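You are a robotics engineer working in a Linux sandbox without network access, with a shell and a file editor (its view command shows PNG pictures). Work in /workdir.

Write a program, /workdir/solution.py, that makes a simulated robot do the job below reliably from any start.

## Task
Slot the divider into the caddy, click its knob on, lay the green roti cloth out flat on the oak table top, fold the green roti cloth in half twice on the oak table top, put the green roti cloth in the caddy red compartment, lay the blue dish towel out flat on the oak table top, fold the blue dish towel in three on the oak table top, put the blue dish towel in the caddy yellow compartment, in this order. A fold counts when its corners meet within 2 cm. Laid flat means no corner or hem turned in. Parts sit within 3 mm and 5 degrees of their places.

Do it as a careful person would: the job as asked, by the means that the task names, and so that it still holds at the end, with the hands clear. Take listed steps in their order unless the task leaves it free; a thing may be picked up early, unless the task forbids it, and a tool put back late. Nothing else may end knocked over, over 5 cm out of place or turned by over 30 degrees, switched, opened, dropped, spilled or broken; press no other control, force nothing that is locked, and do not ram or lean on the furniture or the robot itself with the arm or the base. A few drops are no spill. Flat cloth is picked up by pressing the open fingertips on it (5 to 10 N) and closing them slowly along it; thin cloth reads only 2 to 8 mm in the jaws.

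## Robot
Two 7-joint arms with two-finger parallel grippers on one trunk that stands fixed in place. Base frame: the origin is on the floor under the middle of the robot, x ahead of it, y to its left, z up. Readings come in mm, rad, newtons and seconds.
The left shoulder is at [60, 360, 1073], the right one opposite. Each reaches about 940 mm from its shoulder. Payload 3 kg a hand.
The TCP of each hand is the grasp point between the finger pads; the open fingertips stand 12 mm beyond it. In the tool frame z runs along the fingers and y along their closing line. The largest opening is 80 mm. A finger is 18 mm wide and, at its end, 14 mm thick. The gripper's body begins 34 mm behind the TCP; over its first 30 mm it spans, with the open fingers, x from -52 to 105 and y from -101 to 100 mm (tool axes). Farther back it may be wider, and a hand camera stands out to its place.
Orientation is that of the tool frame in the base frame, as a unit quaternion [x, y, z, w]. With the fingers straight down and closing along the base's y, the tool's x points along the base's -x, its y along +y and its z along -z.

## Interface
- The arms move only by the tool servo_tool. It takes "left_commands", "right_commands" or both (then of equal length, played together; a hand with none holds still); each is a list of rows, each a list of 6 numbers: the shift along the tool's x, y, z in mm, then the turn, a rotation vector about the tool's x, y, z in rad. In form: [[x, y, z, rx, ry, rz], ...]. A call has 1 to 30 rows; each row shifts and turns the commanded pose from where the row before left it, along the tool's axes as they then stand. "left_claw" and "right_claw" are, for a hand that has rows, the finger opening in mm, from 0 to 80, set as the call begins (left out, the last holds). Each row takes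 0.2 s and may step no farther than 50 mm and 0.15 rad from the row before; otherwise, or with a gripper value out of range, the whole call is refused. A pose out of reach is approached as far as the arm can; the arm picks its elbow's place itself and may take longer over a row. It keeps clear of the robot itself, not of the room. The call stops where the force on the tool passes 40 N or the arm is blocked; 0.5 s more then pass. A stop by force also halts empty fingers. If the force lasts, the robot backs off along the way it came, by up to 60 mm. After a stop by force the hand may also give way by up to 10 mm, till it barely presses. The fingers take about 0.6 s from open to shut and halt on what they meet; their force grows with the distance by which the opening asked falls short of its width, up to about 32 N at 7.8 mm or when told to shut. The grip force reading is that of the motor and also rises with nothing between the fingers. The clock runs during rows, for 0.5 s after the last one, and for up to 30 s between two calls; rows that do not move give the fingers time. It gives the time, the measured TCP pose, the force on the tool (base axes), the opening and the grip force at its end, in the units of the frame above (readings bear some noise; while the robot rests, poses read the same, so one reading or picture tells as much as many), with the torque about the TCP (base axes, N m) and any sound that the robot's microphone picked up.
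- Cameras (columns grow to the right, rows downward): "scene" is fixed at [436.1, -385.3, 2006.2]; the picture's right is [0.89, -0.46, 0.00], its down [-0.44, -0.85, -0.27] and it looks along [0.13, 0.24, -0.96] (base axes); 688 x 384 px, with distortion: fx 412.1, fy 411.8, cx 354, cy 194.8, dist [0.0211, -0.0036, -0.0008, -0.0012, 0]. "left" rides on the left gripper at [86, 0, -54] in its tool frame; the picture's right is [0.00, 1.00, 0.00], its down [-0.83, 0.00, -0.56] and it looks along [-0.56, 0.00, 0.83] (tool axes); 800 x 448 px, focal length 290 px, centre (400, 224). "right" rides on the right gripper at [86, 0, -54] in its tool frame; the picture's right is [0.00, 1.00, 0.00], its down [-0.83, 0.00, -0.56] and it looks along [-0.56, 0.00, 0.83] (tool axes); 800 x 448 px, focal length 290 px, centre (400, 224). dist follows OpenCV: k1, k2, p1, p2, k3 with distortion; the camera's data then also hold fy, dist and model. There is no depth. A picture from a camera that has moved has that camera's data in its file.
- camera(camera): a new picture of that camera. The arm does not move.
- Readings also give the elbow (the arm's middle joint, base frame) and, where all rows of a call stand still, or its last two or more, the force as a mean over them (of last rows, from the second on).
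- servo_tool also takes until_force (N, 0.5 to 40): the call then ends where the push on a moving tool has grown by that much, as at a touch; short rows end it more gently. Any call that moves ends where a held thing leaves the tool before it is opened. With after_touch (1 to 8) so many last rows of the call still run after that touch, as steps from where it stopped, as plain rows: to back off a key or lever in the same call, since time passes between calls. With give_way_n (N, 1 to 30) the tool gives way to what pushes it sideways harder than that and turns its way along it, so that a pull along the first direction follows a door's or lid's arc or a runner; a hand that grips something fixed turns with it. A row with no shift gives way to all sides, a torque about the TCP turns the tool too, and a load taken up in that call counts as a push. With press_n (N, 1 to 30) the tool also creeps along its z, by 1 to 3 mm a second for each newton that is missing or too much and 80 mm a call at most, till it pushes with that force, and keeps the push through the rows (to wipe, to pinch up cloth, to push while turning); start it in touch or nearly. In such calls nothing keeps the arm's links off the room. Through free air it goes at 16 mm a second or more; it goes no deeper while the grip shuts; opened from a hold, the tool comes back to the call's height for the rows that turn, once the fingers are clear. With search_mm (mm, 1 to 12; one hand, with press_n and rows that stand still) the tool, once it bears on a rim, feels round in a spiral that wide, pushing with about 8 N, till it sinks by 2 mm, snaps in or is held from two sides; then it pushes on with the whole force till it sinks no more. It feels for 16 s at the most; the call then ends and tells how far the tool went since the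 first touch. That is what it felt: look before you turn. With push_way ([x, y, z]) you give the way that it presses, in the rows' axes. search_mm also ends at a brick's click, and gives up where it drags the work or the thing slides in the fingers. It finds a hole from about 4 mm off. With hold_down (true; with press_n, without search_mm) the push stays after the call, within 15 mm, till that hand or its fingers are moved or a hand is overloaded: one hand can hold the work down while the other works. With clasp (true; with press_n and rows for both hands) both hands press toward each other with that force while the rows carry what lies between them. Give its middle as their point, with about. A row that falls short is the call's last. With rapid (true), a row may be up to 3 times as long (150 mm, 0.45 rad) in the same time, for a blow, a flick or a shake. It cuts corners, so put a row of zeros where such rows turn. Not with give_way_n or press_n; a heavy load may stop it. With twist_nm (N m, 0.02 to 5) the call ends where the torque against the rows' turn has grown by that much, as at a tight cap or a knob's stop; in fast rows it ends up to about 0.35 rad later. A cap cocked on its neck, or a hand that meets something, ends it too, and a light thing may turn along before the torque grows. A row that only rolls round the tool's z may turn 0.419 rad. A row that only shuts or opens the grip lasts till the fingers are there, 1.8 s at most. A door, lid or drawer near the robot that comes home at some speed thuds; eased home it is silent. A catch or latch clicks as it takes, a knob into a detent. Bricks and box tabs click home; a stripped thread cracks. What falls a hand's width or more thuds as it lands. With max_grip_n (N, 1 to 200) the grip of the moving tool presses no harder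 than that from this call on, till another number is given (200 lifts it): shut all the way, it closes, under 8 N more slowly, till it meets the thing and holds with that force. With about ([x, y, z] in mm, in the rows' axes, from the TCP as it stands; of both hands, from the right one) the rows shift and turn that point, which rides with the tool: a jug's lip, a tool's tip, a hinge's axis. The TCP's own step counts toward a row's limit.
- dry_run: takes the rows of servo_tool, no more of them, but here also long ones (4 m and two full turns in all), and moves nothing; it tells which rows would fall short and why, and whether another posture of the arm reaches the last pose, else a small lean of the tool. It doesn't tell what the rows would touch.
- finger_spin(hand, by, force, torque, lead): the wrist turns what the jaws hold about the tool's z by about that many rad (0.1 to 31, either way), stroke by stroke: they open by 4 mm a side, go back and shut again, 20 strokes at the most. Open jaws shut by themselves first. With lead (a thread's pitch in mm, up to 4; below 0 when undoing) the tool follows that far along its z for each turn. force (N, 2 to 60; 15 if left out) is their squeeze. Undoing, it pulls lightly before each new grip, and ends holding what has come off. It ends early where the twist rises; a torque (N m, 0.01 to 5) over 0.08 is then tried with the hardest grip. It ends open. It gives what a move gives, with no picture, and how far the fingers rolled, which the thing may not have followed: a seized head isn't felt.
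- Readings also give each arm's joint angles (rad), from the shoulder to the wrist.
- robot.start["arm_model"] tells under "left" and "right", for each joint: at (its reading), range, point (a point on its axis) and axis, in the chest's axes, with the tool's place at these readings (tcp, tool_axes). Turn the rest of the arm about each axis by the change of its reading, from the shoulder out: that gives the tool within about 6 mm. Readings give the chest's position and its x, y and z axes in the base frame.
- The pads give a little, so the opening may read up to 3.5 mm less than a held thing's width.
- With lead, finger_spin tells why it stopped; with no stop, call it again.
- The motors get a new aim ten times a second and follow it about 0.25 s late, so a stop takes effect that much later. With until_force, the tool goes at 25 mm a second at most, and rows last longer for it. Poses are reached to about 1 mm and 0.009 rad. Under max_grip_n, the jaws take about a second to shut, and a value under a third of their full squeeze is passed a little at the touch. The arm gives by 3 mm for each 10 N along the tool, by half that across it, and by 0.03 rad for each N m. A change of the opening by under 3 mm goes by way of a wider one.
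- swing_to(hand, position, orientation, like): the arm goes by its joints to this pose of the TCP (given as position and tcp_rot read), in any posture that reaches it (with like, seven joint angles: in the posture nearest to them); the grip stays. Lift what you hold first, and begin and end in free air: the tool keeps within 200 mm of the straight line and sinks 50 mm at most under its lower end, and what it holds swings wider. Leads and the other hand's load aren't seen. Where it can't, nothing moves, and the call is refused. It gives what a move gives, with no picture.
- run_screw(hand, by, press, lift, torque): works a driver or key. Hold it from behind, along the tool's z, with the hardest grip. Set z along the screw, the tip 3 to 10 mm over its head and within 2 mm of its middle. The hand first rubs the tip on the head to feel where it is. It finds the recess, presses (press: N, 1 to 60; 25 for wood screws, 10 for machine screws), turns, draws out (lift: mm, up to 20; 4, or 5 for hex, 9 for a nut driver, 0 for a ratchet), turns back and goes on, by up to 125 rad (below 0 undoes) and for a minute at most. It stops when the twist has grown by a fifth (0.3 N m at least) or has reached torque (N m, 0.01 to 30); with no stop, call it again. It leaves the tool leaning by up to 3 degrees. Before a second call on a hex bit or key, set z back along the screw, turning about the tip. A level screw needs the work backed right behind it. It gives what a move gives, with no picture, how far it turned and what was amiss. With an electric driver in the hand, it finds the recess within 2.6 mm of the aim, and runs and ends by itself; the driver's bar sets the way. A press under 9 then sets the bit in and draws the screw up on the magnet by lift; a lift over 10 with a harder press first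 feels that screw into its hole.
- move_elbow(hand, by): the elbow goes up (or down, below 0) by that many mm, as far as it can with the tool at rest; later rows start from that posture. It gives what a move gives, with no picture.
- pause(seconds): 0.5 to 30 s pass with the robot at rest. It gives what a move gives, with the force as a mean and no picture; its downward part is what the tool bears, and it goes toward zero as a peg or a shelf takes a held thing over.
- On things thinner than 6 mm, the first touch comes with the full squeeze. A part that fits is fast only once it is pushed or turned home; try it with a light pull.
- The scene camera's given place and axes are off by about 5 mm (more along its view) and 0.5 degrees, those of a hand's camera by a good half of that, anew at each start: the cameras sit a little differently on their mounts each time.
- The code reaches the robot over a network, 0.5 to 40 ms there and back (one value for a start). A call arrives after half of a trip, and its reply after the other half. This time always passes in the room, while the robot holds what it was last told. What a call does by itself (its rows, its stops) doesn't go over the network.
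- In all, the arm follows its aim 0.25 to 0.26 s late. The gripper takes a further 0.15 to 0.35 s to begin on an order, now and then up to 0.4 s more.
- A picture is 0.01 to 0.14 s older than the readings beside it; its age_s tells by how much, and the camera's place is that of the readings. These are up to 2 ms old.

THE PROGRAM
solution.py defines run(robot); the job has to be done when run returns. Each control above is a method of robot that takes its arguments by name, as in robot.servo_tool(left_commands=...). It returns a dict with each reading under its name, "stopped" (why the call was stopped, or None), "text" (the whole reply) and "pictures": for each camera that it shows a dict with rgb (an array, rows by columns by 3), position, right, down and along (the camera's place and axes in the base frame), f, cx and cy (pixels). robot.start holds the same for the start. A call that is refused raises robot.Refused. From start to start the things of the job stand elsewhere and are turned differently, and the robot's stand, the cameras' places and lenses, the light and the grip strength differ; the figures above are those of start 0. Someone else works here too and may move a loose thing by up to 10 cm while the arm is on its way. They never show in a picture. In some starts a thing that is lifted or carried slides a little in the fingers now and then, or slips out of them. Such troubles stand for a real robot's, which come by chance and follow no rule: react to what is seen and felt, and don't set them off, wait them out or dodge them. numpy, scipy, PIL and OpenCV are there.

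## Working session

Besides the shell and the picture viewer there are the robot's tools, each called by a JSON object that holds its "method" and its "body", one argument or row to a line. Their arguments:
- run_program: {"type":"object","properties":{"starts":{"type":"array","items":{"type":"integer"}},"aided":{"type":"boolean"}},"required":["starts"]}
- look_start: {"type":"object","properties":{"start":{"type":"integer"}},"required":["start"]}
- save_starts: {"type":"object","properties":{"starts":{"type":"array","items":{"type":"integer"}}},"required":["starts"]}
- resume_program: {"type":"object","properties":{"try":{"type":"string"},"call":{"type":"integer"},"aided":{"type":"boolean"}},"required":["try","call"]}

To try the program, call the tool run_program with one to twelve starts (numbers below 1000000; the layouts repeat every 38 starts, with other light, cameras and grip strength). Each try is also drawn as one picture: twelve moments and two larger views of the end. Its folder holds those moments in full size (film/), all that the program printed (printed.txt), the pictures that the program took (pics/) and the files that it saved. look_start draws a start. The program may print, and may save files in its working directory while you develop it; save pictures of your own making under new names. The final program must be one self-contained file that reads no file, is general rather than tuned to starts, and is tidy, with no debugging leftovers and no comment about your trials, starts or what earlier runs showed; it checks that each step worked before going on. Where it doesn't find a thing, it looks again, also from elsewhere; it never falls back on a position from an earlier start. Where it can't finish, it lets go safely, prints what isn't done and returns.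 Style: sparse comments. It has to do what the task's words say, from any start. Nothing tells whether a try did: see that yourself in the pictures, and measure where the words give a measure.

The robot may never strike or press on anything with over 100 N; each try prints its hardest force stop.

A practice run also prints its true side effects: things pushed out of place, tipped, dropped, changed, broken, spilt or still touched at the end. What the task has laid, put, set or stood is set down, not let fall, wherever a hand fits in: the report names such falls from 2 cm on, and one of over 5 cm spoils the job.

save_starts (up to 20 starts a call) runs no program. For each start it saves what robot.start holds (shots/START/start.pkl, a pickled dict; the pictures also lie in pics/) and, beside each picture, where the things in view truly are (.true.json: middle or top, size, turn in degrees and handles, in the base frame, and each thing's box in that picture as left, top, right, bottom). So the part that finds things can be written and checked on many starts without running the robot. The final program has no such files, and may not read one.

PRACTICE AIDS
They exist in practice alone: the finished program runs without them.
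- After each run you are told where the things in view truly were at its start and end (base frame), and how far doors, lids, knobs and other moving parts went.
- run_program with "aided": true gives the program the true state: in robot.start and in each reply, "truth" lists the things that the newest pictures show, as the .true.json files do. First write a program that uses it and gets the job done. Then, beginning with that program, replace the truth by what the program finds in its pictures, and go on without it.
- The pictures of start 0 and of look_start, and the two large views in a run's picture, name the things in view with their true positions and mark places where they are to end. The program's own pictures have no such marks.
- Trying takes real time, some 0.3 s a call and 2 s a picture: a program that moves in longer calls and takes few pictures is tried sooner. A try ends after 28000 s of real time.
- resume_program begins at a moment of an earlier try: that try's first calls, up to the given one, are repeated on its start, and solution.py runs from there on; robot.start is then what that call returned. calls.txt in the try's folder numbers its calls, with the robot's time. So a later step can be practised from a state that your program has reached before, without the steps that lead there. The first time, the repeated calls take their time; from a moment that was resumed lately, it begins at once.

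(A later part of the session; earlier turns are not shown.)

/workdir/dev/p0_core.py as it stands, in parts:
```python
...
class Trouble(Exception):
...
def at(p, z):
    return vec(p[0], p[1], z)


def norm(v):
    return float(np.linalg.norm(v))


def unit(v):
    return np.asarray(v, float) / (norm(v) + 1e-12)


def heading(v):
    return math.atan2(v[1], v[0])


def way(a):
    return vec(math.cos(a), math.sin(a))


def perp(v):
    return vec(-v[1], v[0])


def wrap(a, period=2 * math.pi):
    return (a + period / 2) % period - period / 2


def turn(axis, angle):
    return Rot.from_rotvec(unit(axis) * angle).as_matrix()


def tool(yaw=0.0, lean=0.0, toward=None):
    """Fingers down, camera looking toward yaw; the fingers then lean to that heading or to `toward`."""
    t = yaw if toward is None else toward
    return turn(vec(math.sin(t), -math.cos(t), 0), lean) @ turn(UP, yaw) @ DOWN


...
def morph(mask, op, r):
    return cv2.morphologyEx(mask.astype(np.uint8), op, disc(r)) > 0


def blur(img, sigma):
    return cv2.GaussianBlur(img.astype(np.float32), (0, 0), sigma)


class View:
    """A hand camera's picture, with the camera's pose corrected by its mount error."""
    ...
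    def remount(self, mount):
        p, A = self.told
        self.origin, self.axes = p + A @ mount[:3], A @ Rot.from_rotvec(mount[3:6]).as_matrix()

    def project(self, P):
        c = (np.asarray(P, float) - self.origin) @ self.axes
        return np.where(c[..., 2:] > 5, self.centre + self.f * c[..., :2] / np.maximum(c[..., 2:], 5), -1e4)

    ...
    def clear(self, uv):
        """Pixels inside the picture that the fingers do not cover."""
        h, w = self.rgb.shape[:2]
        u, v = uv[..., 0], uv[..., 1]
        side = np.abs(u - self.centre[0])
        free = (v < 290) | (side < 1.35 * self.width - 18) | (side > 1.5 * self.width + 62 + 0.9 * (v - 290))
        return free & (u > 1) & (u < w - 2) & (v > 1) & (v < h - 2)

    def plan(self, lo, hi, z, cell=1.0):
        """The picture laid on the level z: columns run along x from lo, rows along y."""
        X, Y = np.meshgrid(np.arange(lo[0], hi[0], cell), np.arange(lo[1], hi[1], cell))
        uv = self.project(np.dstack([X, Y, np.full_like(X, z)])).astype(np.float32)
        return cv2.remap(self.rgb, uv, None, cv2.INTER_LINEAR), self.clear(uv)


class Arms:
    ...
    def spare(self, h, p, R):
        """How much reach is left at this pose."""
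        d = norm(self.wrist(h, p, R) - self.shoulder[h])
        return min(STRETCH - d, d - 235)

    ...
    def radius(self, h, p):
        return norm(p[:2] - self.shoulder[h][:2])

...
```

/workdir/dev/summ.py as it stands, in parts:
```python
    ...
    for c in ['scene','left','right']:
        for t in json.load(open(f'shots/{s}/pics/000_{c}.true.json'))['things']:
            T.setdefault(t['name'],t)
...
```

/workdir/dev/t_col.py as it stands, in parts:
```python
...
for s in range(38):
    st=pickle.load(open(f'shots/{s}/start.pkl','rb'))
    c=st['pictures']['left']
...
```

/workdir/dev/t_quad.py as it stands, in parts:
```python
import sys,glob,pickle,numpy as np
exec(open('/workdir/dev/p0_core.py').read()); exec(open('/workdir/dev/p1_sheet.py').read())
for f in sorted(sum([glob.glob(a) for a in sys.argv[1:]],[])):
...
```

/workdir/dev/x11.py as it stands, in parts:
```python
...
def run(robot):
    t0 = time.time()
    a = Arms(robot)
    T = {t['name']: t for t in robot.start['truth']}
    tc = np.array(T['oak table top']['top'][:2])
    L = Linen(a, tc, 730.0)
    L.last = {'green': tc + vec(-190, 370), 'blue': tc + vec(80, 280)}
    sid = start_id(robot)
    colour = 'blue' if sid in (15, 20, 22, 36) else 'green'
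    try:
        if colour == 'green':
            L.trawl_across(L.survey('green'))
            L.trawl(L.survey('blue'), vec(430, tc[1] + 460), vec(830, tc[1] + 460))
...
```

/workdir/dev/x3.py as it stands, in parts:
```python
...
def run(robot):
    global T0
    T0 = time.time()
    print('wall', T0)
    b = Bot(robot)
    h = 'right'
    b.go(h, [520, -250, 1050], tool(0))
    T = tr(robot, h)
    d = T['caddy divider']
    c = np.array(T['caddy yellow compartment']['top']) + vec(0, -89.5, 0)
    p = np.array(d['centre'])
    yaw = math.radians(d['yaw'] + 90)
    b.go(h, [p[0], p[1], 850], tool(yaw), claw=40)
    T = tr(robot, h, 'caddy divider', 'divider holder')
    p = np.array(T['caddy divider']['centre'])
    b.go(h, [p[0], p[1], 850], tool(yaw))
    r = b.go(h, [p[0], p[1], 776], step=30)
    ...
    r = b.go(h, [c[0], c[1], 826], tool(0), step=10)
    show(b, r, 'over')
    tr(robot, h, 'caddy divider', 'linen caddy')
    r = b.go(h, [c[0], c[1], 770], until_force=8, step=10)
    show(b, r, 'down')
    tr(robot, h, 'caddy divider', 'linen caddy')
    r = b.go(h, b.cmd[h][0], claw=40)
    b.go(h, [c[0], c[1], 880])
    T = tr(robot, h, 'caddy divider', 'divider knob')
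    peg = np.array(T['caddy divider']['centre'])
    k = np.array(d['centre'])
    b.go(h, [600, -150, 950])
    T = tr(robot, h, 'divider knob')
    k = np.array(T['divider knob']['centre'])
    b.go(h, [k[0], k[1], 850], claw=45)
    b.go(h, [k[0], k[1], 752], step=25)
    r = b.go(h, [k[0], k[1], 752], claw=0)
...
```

View /workdir/view/a.png

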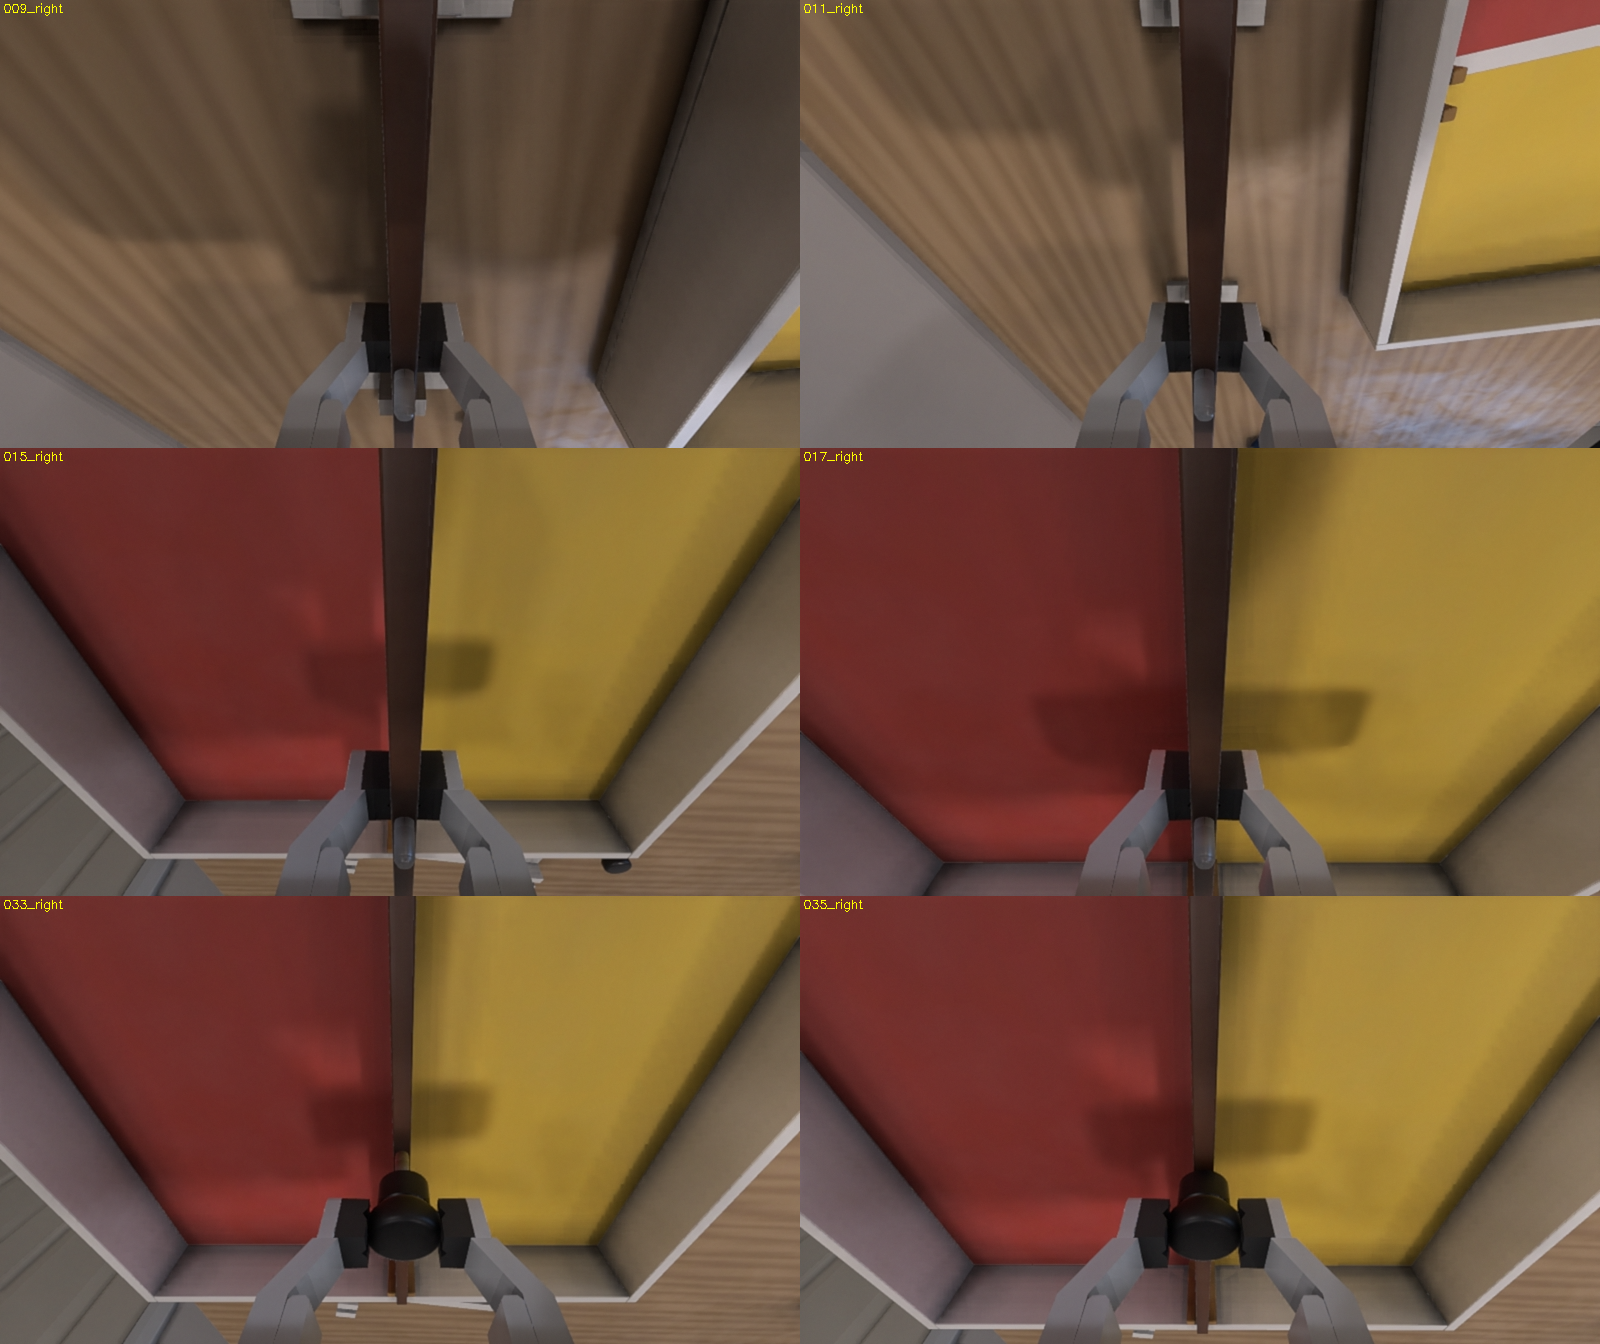

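```bash
cd /workdir; cat > /tmp/r.py <<'E'
import json,pickle,numpy as np,math,sys
exec(open('dev/p0_core.py').read())
class R_: pass
for s in range(38):
    r=R_(); r.start=pickle.load(open(f'shots/{s}/start.pkl','rb')); a=Arms(r)
    T={}
    for c in ['scene','left','right']:
        for t in json.load(open(f'shots/{s}/pics/000_{c}.true.json'))['things']: T.setdefault(t['name'],t)
    d=T.get('caddy divider'); k=T.get('divider knob'); tb=T['oak table top']['top']
    out=f"{s} table {tb[:2]} "
    if d:
        p=np.array(d['centre']); p[2]=778; yaw=math.radians(d['yaw']+90); ax=at(way(yaw),0); n=at(perp(way(yaw)),0)
        best=None
        for roll in np.arange(0,0.5,0.02):
            for off in (0,-20,20,-40,40):
              for pit in (0,-.15,.15,-.3,.3):
                R=turn(ax,-roll)@turn(n,pit)@tool(yaw)
                if a.spare('right',p+ax*off,R)>3 and best is None: best=(round(roll,2),off,pit)
        r0=next((round(x,2) for x in np.arange(0,0.6,0.02) if a.spare('right',p,turn(ax,-x)@tool(yaw))>3),None)
        out+=f"div {p[:2]} yaw {d['yaw']} r {a.radius('right',p):.0f} roll0 {r0} best {best} "
    if k:
        p=np.array(k['centre']); p[2]=752
        out+=f"knob {p[:2]} rR {a.radius('right',p):.0f} rL {a.radius('left',p):.0f}"
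        if d: 
            q=p[:2]-np.array(d['centre'][:2]); out+=f" rel {q@ax[:2]:.0f} {q@n[:2]:.0f}"
    print(out.replace('np.float64',''))
E
python /tmp/r.py
```

```text
0 table [680.0, -50.0] div [ 790. -328.] yaw -12.0 r 731 roll0 0.0 best ((0.0), 0, 0) knob [ 767. -152.] rR 737 rL 873 rel 167 59
1 table [680.0, -50.0] div [ 833. -292.] yaw -5.0 r 776 roll0 0.0 best ((0.0), 0, 0) knob [762.   2.] rR 790 rL 788 rel 287 96
2 table [680.0, -50.0] div [ 736. -348.] yaw -2.0 r 676 roll0 0.0 best ((0.0), 0, 0) knob [ 766. -163.] rR 733 rL 879 rel 186 -24
3 table [730.0, -50.0] div [ 824. -290.] yaw 1.0 r 767 roll0 0.0 best ((0.0), 0, 0) knob [ 891. -233.] rR 840 rL 1021 rel 56 -68
4 table [630.0, 0.0] div [ 688. -251.] yaw 4.0 r 638 roll0 0.0 best ((0.0), 0, 0) knob [ 891. -215.] rR 844 rL 1011 rel 22 -205
5 table [630.0, 0.0] div [ 713. -208.] yaw 4.0 r 670 roll0 0.0 best ((0.0), 0, 0) knob [ 868. -225.] rR 819 rL 997 rel -28 -153
6 table [680.0, -50.0] div [ 795. -190.] yaw 19.0 r 754 roll0 0.0 best ((0.0), 0, 0) knob [576. -91.] rR 582 rL 685 rel 165 175
7 table [630.0, 50.0] div [ 757. -153.] yaw 15.0 r 727 roll0 0.0 best ((0.0), 0, 0) knob [699.  40.] rR 754 rL 715 rel 201 6
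8 table [680.0, -50.0] div [ 769. -218.] yaw 3.0 r 723 roll0 0.0 best ((0.0), 0, 0) knob [ 871. -135.] rR 842 rL 950 rel 78 -106
9 table [730.0, 50.0] div [ 839. -167.] yaw -11.0 r 802 roll0 0.1 best ((0.0), 0, -0.3) knob [749. -45.] rR 758 rL 799 rel 103 112
10 table [630.0, 0.0] div [ 765. -244.] yaw 21.0 r 714 roll0 0.0 best ((0.0), 0, 0) knob [738.  24.] rR 779 rL 757 rel 260 -71
11 table [680.0, -100.0] div [ 796. -308.] yaw -14.0 r 738 roll0 0.0 best ((0.0), 0, 0) knob [ 683. -179.] rR 649 rL 824 rel 98 141
12 table [680.0, 0.0] div [ 787. -269.] yaw -2.0 r 733 roll0 0.0 best ((0.0), 0, 0) knob [693.  32.] rR 745 rL 713 rel 298 104
13 table [680.0, -50.0] div [ 841. -260.] yaw -4.0 r 787 roll0 0.0 best ((0.0), 0, 0) knob [615. -59.] rR 631 rL 695 rel 185 239
14 table [630.0, 0.0] div [ 823. -183.] yaw -15.0 r 783 roll0 0.0 best ((0.0), 0, 0) knob [690. -73.] rR 692 rL 765 rel 72 157
15 table [630.0, 0.0] div [ 711. -221.] yaw 0.0 r 666 roll0 0.0 best ((0.0), 0, 0) knob [839. -25.] rR 848 rL 869 rel 196 -128
16 table [630.0, 0.0] div [ 756. -204.] yaw 3.0 r 713 roll0 0.0 best ((0.0), 0, 0) knob [670. -82.] rR 670 rL 753 rel 126 79
17 table [680.0, 50.0] div [ 786. -173.] yaw 3.0 r 750 roll0 0.0 best ((0.0), 0, 0) knob [615.  -4.] rR 659 rL 664 rel 178 162
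18 table [680.0, 50.0] div [768. -88.] yaw 10.0 r 758 roll0 0.0 best ((0.0), 0, 0) knob [765. 128.] rR 857 rL 742 rel 213 -35
19 table [680.0, -50.0] div [ 883. -230.] yaw 27.0 r 833 roll0 0.28 best ((0.14), 40, 0.3) knob [ 671. -124.] rR 655 rL 779 rel 191 141
20 table [680.0, -50.0] div [ 853. -250.] yaw 21.0 r 801 roll0 0.08 best ((0.0), 40, 0.3) knob [755. -48.] rR 762 rL 806 rel 224 19
21 table [680.0, -50.0] div [ 754. -296.] yaw -4.0 r 697 roll0 0.0 best ((0.0), 0, 0) knob [ 855. -189.] rR 813 rL 966 rel 114 -93
22 table [680.0, -50.0] div [ 754. -245.] yaw -3.0 r 703 roll0 0.0 best ((0.0), 0, 0) knob [896. -83.] rR 881 rL 946 rel 169 -133
23 table [680.0, -50.0] div [ 831. -304.] yaw -7.0 r 773 roll0 0.0 best ((0.0), 0, 0) knob [735. -22.] rR 755 rL 776 rel 268 130
24 table [630.0, 0.0] div [ 840. -175.] yaw -7.0 r 802 roll0 0.08 best ((0.0), 0, -0.3) knob [590. -85.] rR 597 rL 692 rel 59 259
25 table [730.0, 50.0] div [ 853. -192.] yaw -21.0 r 811 roll0 0.16 best ((0.0), 0, -0.3) knob [770. -19.] rR 788 rL 805 rel 132 139
26 table [580.0, -50.0] div [ 680. -259.] yaw 22.0 r 628 roll0 0.0 best ((0.0), 0, 0) knob [545.  29.] rR 622 rL 587 rel 318 17
27 table [680.0, -50.0] div [ 768. -339.] yaw -10.0 r 708 roll0 0.0 best ((0.0), 0, 0) knob [684. -49.] rR 697 rL 746 rel 271 133
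28 table [680.0, -100.0] div [ 814. -372.] yaw 1.0 r 754 roll0 0.0 best ((0.0), 0, 0) knob [690. -70.] rR 694 rL 763 rel 304 119
29 table [780.0, 0.0] div [ 901. -133.] yaw 22.0 r 871 roll0 None best None knob [792. -43.] rR 798 rL 836 rel 124 67
30 table [680.0, 0.0] div [ 749. -257.] yaw 1.0 r 697 roll0 0.0 best ((0.0), 0, 0) knob [ 879. -144.] rR 847 rL 962 rel 111 -132
31 table [680.0, 0.0] div [ 873. -154.] yaw 29.0 r 838 roll0 0.32 best ((0.2), 40, 0.3) knob [717.  80.] rR 791 rL 714 rel 280 23
32 table [680.0, -100.0] div [ 798. -385.] yaw 4.0 r 738 roll0 0.0 best ((0.0), 0, 0) knob [632. -34.] rR 658 rL 695 rel 362 141
33 table [680.0, 50.0] div [ 765. -110.] yaw 4.0 r 748 roll0 0.0 best ((0.0), 0, 0) knob [565.  49.] rR 650 rL 593 rel 173 188
34 table [730.0, 50.0] div [ 812. -252.] yaw -14.0 r 760 roll0 0.0 best ((0.0), 0, 0) knob [733. 133.] rR 834 rL 710 rel 354 170
35 table [680.0, 50.0] div [ 811. -223.] yaw -14.0 r 763 roll0 0.0 best ((0.0), 0, 0) knob [695.  33.] rR 747 rL 714 rel 220 174
36 table [730.0, -50.0] div [ 831. -333.] yaw 26.0 r 771 roll0 0.0 best ((0.0), 0, 0) knob [829. -52.] rR 828 rL 872 rel 253 -121
37 table [630.0, 0.0] div [ 708. -230.] yaw -7.0 r 661 roll0 0.0 best ((0.0), 0, 0) knob [679.  70.] rR 754 rL 684 rel 294 65
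```

```bash
cd /workdir
cat > dev/p1_solid.py <<'E'


HALF, RIM, WALL, FLOOR, SLOT = vec(155, 190), 50.0, 8.0, 6.0, 8.5
BOARD = vec(146, 4, 25)


def cuboid(half):
    return np.array([[x, y, z] for x in (-1, 1) for y in (-1, 1) for z in (-1, 1)]) * half


def lathe(*profile):
    return np.array([at(r * way(a), z) for r, z in profile for a in np.arange(0, 6.28, math.pi / 16)])


def nudged(pose, shift, twist):
    return pose[0] + shift, Rot.from_rotvec(twist).as_matrix() @ pose[1]


def carried(pose, local):
    return pose[0] + pose[1] @ local[0], pose[1] @ local[1]


def inverse(pose):
    return -pose[1].T @ pose[0], pose[1].T


class Caddy:
    """The caddy's white lines: both edges of its rim and of the strip under the slot."""
    channel, pitch = 2, 6.0

    def edges(self, view, pose):
        for inset, dark in ((0, 3), (WALL, -3)):
            for out in (vec(1, 0), vec(0, 1), vec(-1, 0), vec(0, -1)):
                middle, half = out * (HALF - inset), perp(out) * (HALF - 14)
                yield at(middle - half, RIM), at(middle + half, RIM), at(middle + dark * out, RIM)
        for side in (-1, 1):
            yield vec(-130, SLOT + 5 * side, FLOOR), vec(130, SLOT + 5 * side, FLOOR), vec(0, SLOT + 8 * side, FLOOR)


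class Solid:
    """A dark thing made of convex pieces, known by its silhouette."""
    channel = 0

    def __init__(self, pitch, *pieces):
        self.pitch, self.pieces = pitch, pieces

    def edges(self, view, pose):
        image = lambda P: view.project(pose[0] + P @ pose[1].T).astype(np.float32)
        for piece in self.pieces:
            hull = piece[cv2.convexHull(image(piece), returnPoints=False).ravel()]
            others = [cv2.convexHull(image(other)) for other in self.pieces if other is not piece]
            for a, b in zip(hull, np.roll(hull, -1, 0)):
                if all(cv2.pointPolygonTest(other, image((a + b) / 2).tolist(), True) < -1 for other in others):
                    yield a, b, piece.mean(0)


CADDY = Caddy()
DIVIDER = Solid(4.0, cuboid(BOARD))
KNOB = Solid(2.0, lathe((9, -12.5), (9, 2)), lathe((11, 4), (13, 6.5), (13, 10), (11, 12.5)))


def match(view, shape, pose, reach):
    """Points on a shape's edges, their normals in the picture and where the picture brightens along them."""
    spots = []
    for a, b, dark in shape.edges(view, pose):
        n = math.ceil(norm(b - a) / shape.pitch)
        spots += [(a + (b - a) * t, a + (b - a) * t + unit(b - a), dark) for t in (np.arange(n) + 0.5) / n]
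    spots = np.array(spots).reshape(-1, 3, 3)
    uv, on, dark = np.moveaxis(view.project(pose[0] + spots @ pose[1].T), 1, 0)
    normal = (on - uv)[:, ::-1] * vec(-1, 1)
    normal *= np.sign(((uv - dark) * normal).sum(1, keepdims=True)) / (np.linalg.norm(normal, axis=1, keepdims=True) + 1e-9)
    t = np.arange(-reach - 1, reach + 1.01, 0.25)
    img = blur(view.rgb[..., shape.channel], 0.7)
    profile = ndimage.map_coordinates(img, np.moveaxis((uv[:, None] + t[:, None] * normal[:, None])[..., ::-1], -1, 0), order=1, mode='nearest')
    slope = ndimage.gaussian_filter1d(profile, 2, axis=1, order=1, mode='nearest') * 4
    k = 4 + np.argmax((slope * np.exp(-0.5 * (t / reach) ** 2))[:, 4:-4], 1)
    near = k[:, None] + np.arange(-4, 5)
    weight = np.take_along_axis(slope, near, 1)
    weight = np.maximum(weight - 0.6 * weight.max(1, keepdims=True), 0) + 1e-9
    rows, seen = np.arange(len(k)), view.clear(uv)
    found = seen & (slope[rows, k] > 1.5 + 0.025 * profile[rows, k])
    offset = (weight * t[near]).sum(1) / weight.sum(1)
    return spots[found, 0], normal[found], (uv + offset[:, None] * normal)[found], seen.sum()


def align(views, shape, place, spread, reaches=(10, 6, 4, 2.5)):
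    """Vary place(x) till the shape's edges lie on the pictures'; gives the pose and the share of them that do."""
    x = np.zeros(len(spread))
    for reach in reaches:
        pose = place(x)
        marks = [match(view, shape, pose, reach) for view in views]

        def misfit(x):
            p, R = place(x)
            return np.concatenate([((view.project(p + P @ R.T) - uv) * normal).sum(1) for view, (P, normal, uv, _) in zip(views, marks)] + [0.5 * x / spread])
        x = optimize.least_squares(misfit, x, loss='cauchy', f_scale=reach / 6, x_scale=spread, max_nfev=15).x
    hits = (np.abs(misfit(x)[:-len(x)]) < 1.2).sum()
    return place(x), hits / max(20, sum(m[3] for m in marks))


def standing(views, shape, pose, **options):
    """Fit a thing that stands on the table."""
    return align(views, shape, lambda x: nudged(pose, at(x, 0), UP * x[2]), vec(20, 20, 0.1), **options)


def edgewise(views, shape, pose, normal, **options):
    """Fit a thing that can only slide and turn in the plane with this normal."""
    level = unit(np.cross(normal, UP))
    return align(views, shape, lambda x: nudged(pose, x[0] * level + x[1] * np.cross(level, normal), x[2] * normal), vec(8, 8, 0.1), **options)


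def tints(img):
    """The logarithms of red over blue, of red over green and of red itself."""
    L = np.log(img.astype(np.float32) + 4)
    return blur(L[..., 0] - L[..., 2], 0.8), blur(L[..., 0] - L[..., 1], 0.8), blur(L[..., 0], 0.8)


def against_oak(img, seen):
    warm, red, light = tints(img)
    oak = seen & (warm > 0.3) & (warm < 0.85) & (red > 0.1) & (red < 0.42)
    if oak.sum() < 200:
        raise Trouble('the table is not in sight')
    return [a - np.median(a[oak]) for a in (warm, red, light)]


def patches(mask):
    """The cells of each patch as column and row, the largest patch first."""
    labels, _ = ndimage.label(mask)
    cells = [np.argwhere(labels[box] == k + 1)[:, ::-1] + (box[1].start, box[0].start) for k, box in enumerate(ndimage.find_objects(labels))]
    return sorted(cells, key=len, reverse=True)


def spot_caddy(view, z):
    lo = vec(150, -800)
    img, seen = view.plan(lo, (1000, 300), z + FLOOR, 2)
    warm, red, _ = against_oak(img, seen)
    liners = [patches(morph(seen & m, cv2.MORPH_OPEN, 6)) for m in ((red > 0.45) & (warm - red < 0.05), (warm - red > 0.4) & (red < 0.25))]
    if not all(p and len(p[0]) > 2500 for p in liners):
        return None
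    reds, yellows = (lo + 2.0 * p[0] for p in liners)
    centre, _, slant = cv2.minAreaRect(np.vstack([reds, yellows]).astype(np.float32))
    yaw = heading(yellows.mean(0) - reds.mean(0)) - math.pi / 2
    yaw += wrap(math.radians(slant) - yaw, math.pi / 2)
    white = blur(view.plan(lo, (1000, 300), z + RIM, 2)[0][..., 2], 1)
    ridges = white - blur(white, 4)
    line = np.array([a + (b - a) * t for a, b, _ in CADDY.edges(view, None) if a[2] == RIM for t in np.linspace(0, 1, 30)])
    shifts = np.array([(x, y) for x in range(-40, 41, 2) for y in range(-40, 41, 2)]) + centre
    best = []
    for angle in yaw + np.linspace(-0.06, 0.06, 7):
        cells = (shifts[:, None] + (line @ turn(UP, angle).T)[:, :2] - lo) / 2
        score = ndimage.map_coordinates(ridges, np.moveaxis(cells[..., ::-1], -1, 0), order=1).sum(1)
        best.append((score.max(), angle, *shifts[score.argmax()]))
    _, yaw, x, y = max(best)
    return vec(x, y, z), turn(UP, yaw)


def spot_divider(view, caddy):
    lo, z = vec(250, -700), caddy[0][2]
    img, seen = view.plan(lo, (1150, 400), z + FLOOR + BOARD[2], 1.5)
    warm, red, light = against_oak(img, seen)
    for cells in patches(morph(morph(seen & (light < -0.4) & (red > 0.12) & (red < 0.55), cv2.MORPH_OPEN, 1), cv2.MORPH_CLOSE, 3))[:6]:
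        centre, size, slant = cv2.minAreaRect((lo + 1.5 * cells).astype(np.float32))
        if 150 < max(size) < 420 and min(size) < 130:
            yield at(centre, z + FLOOR + BOARD[2]), turn(UP, math.radians(slant) + math.pi / 2 * (size[1] > size[0]))


def spot_knob(view, z):
    lo = vec(250, -700)
    img, seen = view.plan(lo, (1150, 450), z + 14, 1.5)
    warm, red, light = against_oak(img, seen)
    black = morph(seen & (light < -0.85) & (red < 0.08) & (warm > -1.0), cv2.MORPH_OPEN, 3)
    for cells in patches(black):
        if 120 < len(cells) < 900 and np.ptp(cells, axis=0).max() < 40:
            yield at(lo + 1.5 * cells.mean(0), z + 12.5), np.eye(3)
E
cat > dev/t_lib.py <<'E'
import json,pickle,glob,sys,time
for f in ('p0_core','p1_solid'): exec(open(f'/workdir/dev/{f}.py').read())
np.set_printoptions(precision=2,suppress=True,linewidth=160)
def load(path,width=80,mount=None):
    j=json.load(open(path[:-4]+'.json')); j['rgb']=cv2.imread(path)[:,:,::-1].copy()
    return View(j,None,width,np.zeros(6) if mount is None else mount)
def overlay(v,items,out=None,sc=1,box=None):
    im=cv2.resize(v.rgb[:,:,::-1],None,fx=sc,fy=sc,interpolation=cv2.INTER_CUBIC)
    for shape,pose in items:
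        for a,b,_ in shape.edges(v,pose):
            uv=(v.project(pose[0]+np.array([a,b])@pose[1].T)+0.5)*sc-0.5
            if abs(uv).max()<9000: cv2.line(im,tuple(np.int32(uv[0]*16)),tuple(np.int32(uv[1]*16)),(0,255,0),1,cv2.LINE_AA,4)
    if box is not None:
        c=np.int32(v.project(items[0][1][0])*sc); im=cv2.copyMakeBorder(im,box,box,box,box,0)[c[1]:c[1]+2*box,c[0]:c[0]+2*box]
    if out: cv2.imwrite(out,im)
    return im
def yawd(R): return math.degrees(math.atan2(R[1,0],R[0,0]))
E
cat > /tmp/t.py <<'E'
exec(open('/workdir/dev/t_lib.py').read())
vs=[load(f'runs/004_start0/pics/0{k}_right.png') for k in ('02','07','11','16','21','25')]
t=time.time(); c=spot_caddy(vs[0],730); print(c[0],yawd(c[1]),time.time()-t)
c,sh=standing(vs[:1],CADDY,c); print(c[0],yawd(c[1]),sh,time.time()-t)
def place(x):
    for v in vs: v.remount(x[4:])
    return nudged(c,x[:3],UP*x[3])
c2,sh=align(vs,CADDY,place,vec(10,10,5,.03,3,3,3,.005,.005,.005),(10,6,4,2.5,2.5)); print(c2[0],yawd(c2[1]),sh,time.time()-t)
print((vs[0].origin-vs[0].told[0])@vs[0].told[1], Rot.from_matrix(vs[0].told[1].T@vs[0].axes).as_rotvec()*57.3)
for v in vs:
    P,n,uv,_=match(v,CADDY,c2,2.5); r=((v.project(c2[0]+P@c2[1].T)-uv)*n).sum(1)
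    key=np.where(P[:,2]<10,1000+P[:,1],np.where(np.isin(abs(P[:,0]),(155,147)),P[:,0],P[:,1]))
    print({float(k):(int((key==k).sum()),round(float(np.median(r[key==k])),2)) for k in np.unique(key)})
for v in vs:
    for d in spot_divider(v,c2):
        e,sh=standing([v],DIVIDER,d,reaches=(20,12,6,4,2.5)); print('div',d[0],yawd(d[1]),e[0],yawd(e[1]),sh)
    for d in spot_knob(v,730):
        e,sh=standing([v],KNOB,d); print('knob',d[0],e[0],sh)
k=(vec(767,-152,742.5),np.eye(3)); k,sh=standing(vs[1:3],KNOB,k); print(k[0],sh)
cv2.imwrite('view/a.png',np.hstack([overlay(v,[(KNOB,k)],sc=6,box=300) for v in vs[1:3]]))
E
python /tmp/t.py
```

```text
[ 522. -376.  730.] 1.2722218725841344e-14 0.6811695098876953
[ 524.1  -377.16  730.  ] 0.16304552125165664 0.48328267477203646 0.7991743087768555
[ 530.7  -378.11  726.96] 0.22200193362823414 0.885593220338983 1.9188058376312256
[-1.27  1.06 -2.53] [-0.   -0.21 -0.09]
{-190.0: (44, -0.17), -182.0: (44, 0.11), 147.0: (35, 0.4), 155.0: (36, -0.07), 182.0: (43, 0.05), 190.0: (44, -0.31), 1003.5: (44, 0.91), 1013.5: (44, -0.34)}
{147.0: (46, -0.39), 155.0: (47, -0.25), 1003.5: (3, 2.97), 1013.5: (3, -2.75)}
{155.0: (9, 2.9), 182.0: (4, 2.79)}
{147.0: (22, -2.71), 155.0: (17, 3.04), 182.0: (4, -2.92), 1003.5: (23, -0.04), 1013.5: (23, 0.82)}
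{-190.0: (21, -0.18), -182.0: (23, -0.46), -155.0: (59, -0.23), -147.0: (59, -0.31), 182.0: (23, -0.49), 190.0: (23, 0.18), 1003.5: (28, 0.54), 1013.5: (28, 0.03)}
{147.0: (24, -0.07), 155.0: (22, -0.73), 182.0: (10, -1.12), 190.0: (9, 0.7), 1003.5: (20, 0.11), 1013.5: (20, 0.27)}
div [ 785.76 -364.15  757.96] 77.73522949210977 [ 790.19 -327.2   757.96] 77.72993822337622 0.9051724137931034
knob [759.84 125.46 742.5 ] [760.08 105.45 742.5 ] 0.4642857142857143
div [ 785.37 -377.79  757.96] 78.26142883292955 [ 781.55 -373.01  757.96] 78.18354392918876 0.39416058394160586
knob [ 765.36 -157.43  742.5 ] [ 763.77 -157.57  742.5 ] 0.8068181818181818
div [ 802.08 -331.02  757.96] 135.62959289537218 [ 803.61 -321.87  757.96] 137.5158685527164 0.026845637583892617
knob [ 767.38 -152.77  742.5 ] [ 765.78 -152.28  742.5 ] 0.9195402298850575
div [ 781.   -373.    757.96] 89.99999999990999 [ 780.68 -373.    757.96] 90.88136263844326 0.8648648648648649
knob [ 767.44 -147.75  742.5 ] [ 763.66 -154.3   742.5 ] 0.5964912280701754
[ 765.79 -152.33  742.5 ] 0.4885057471264368
```

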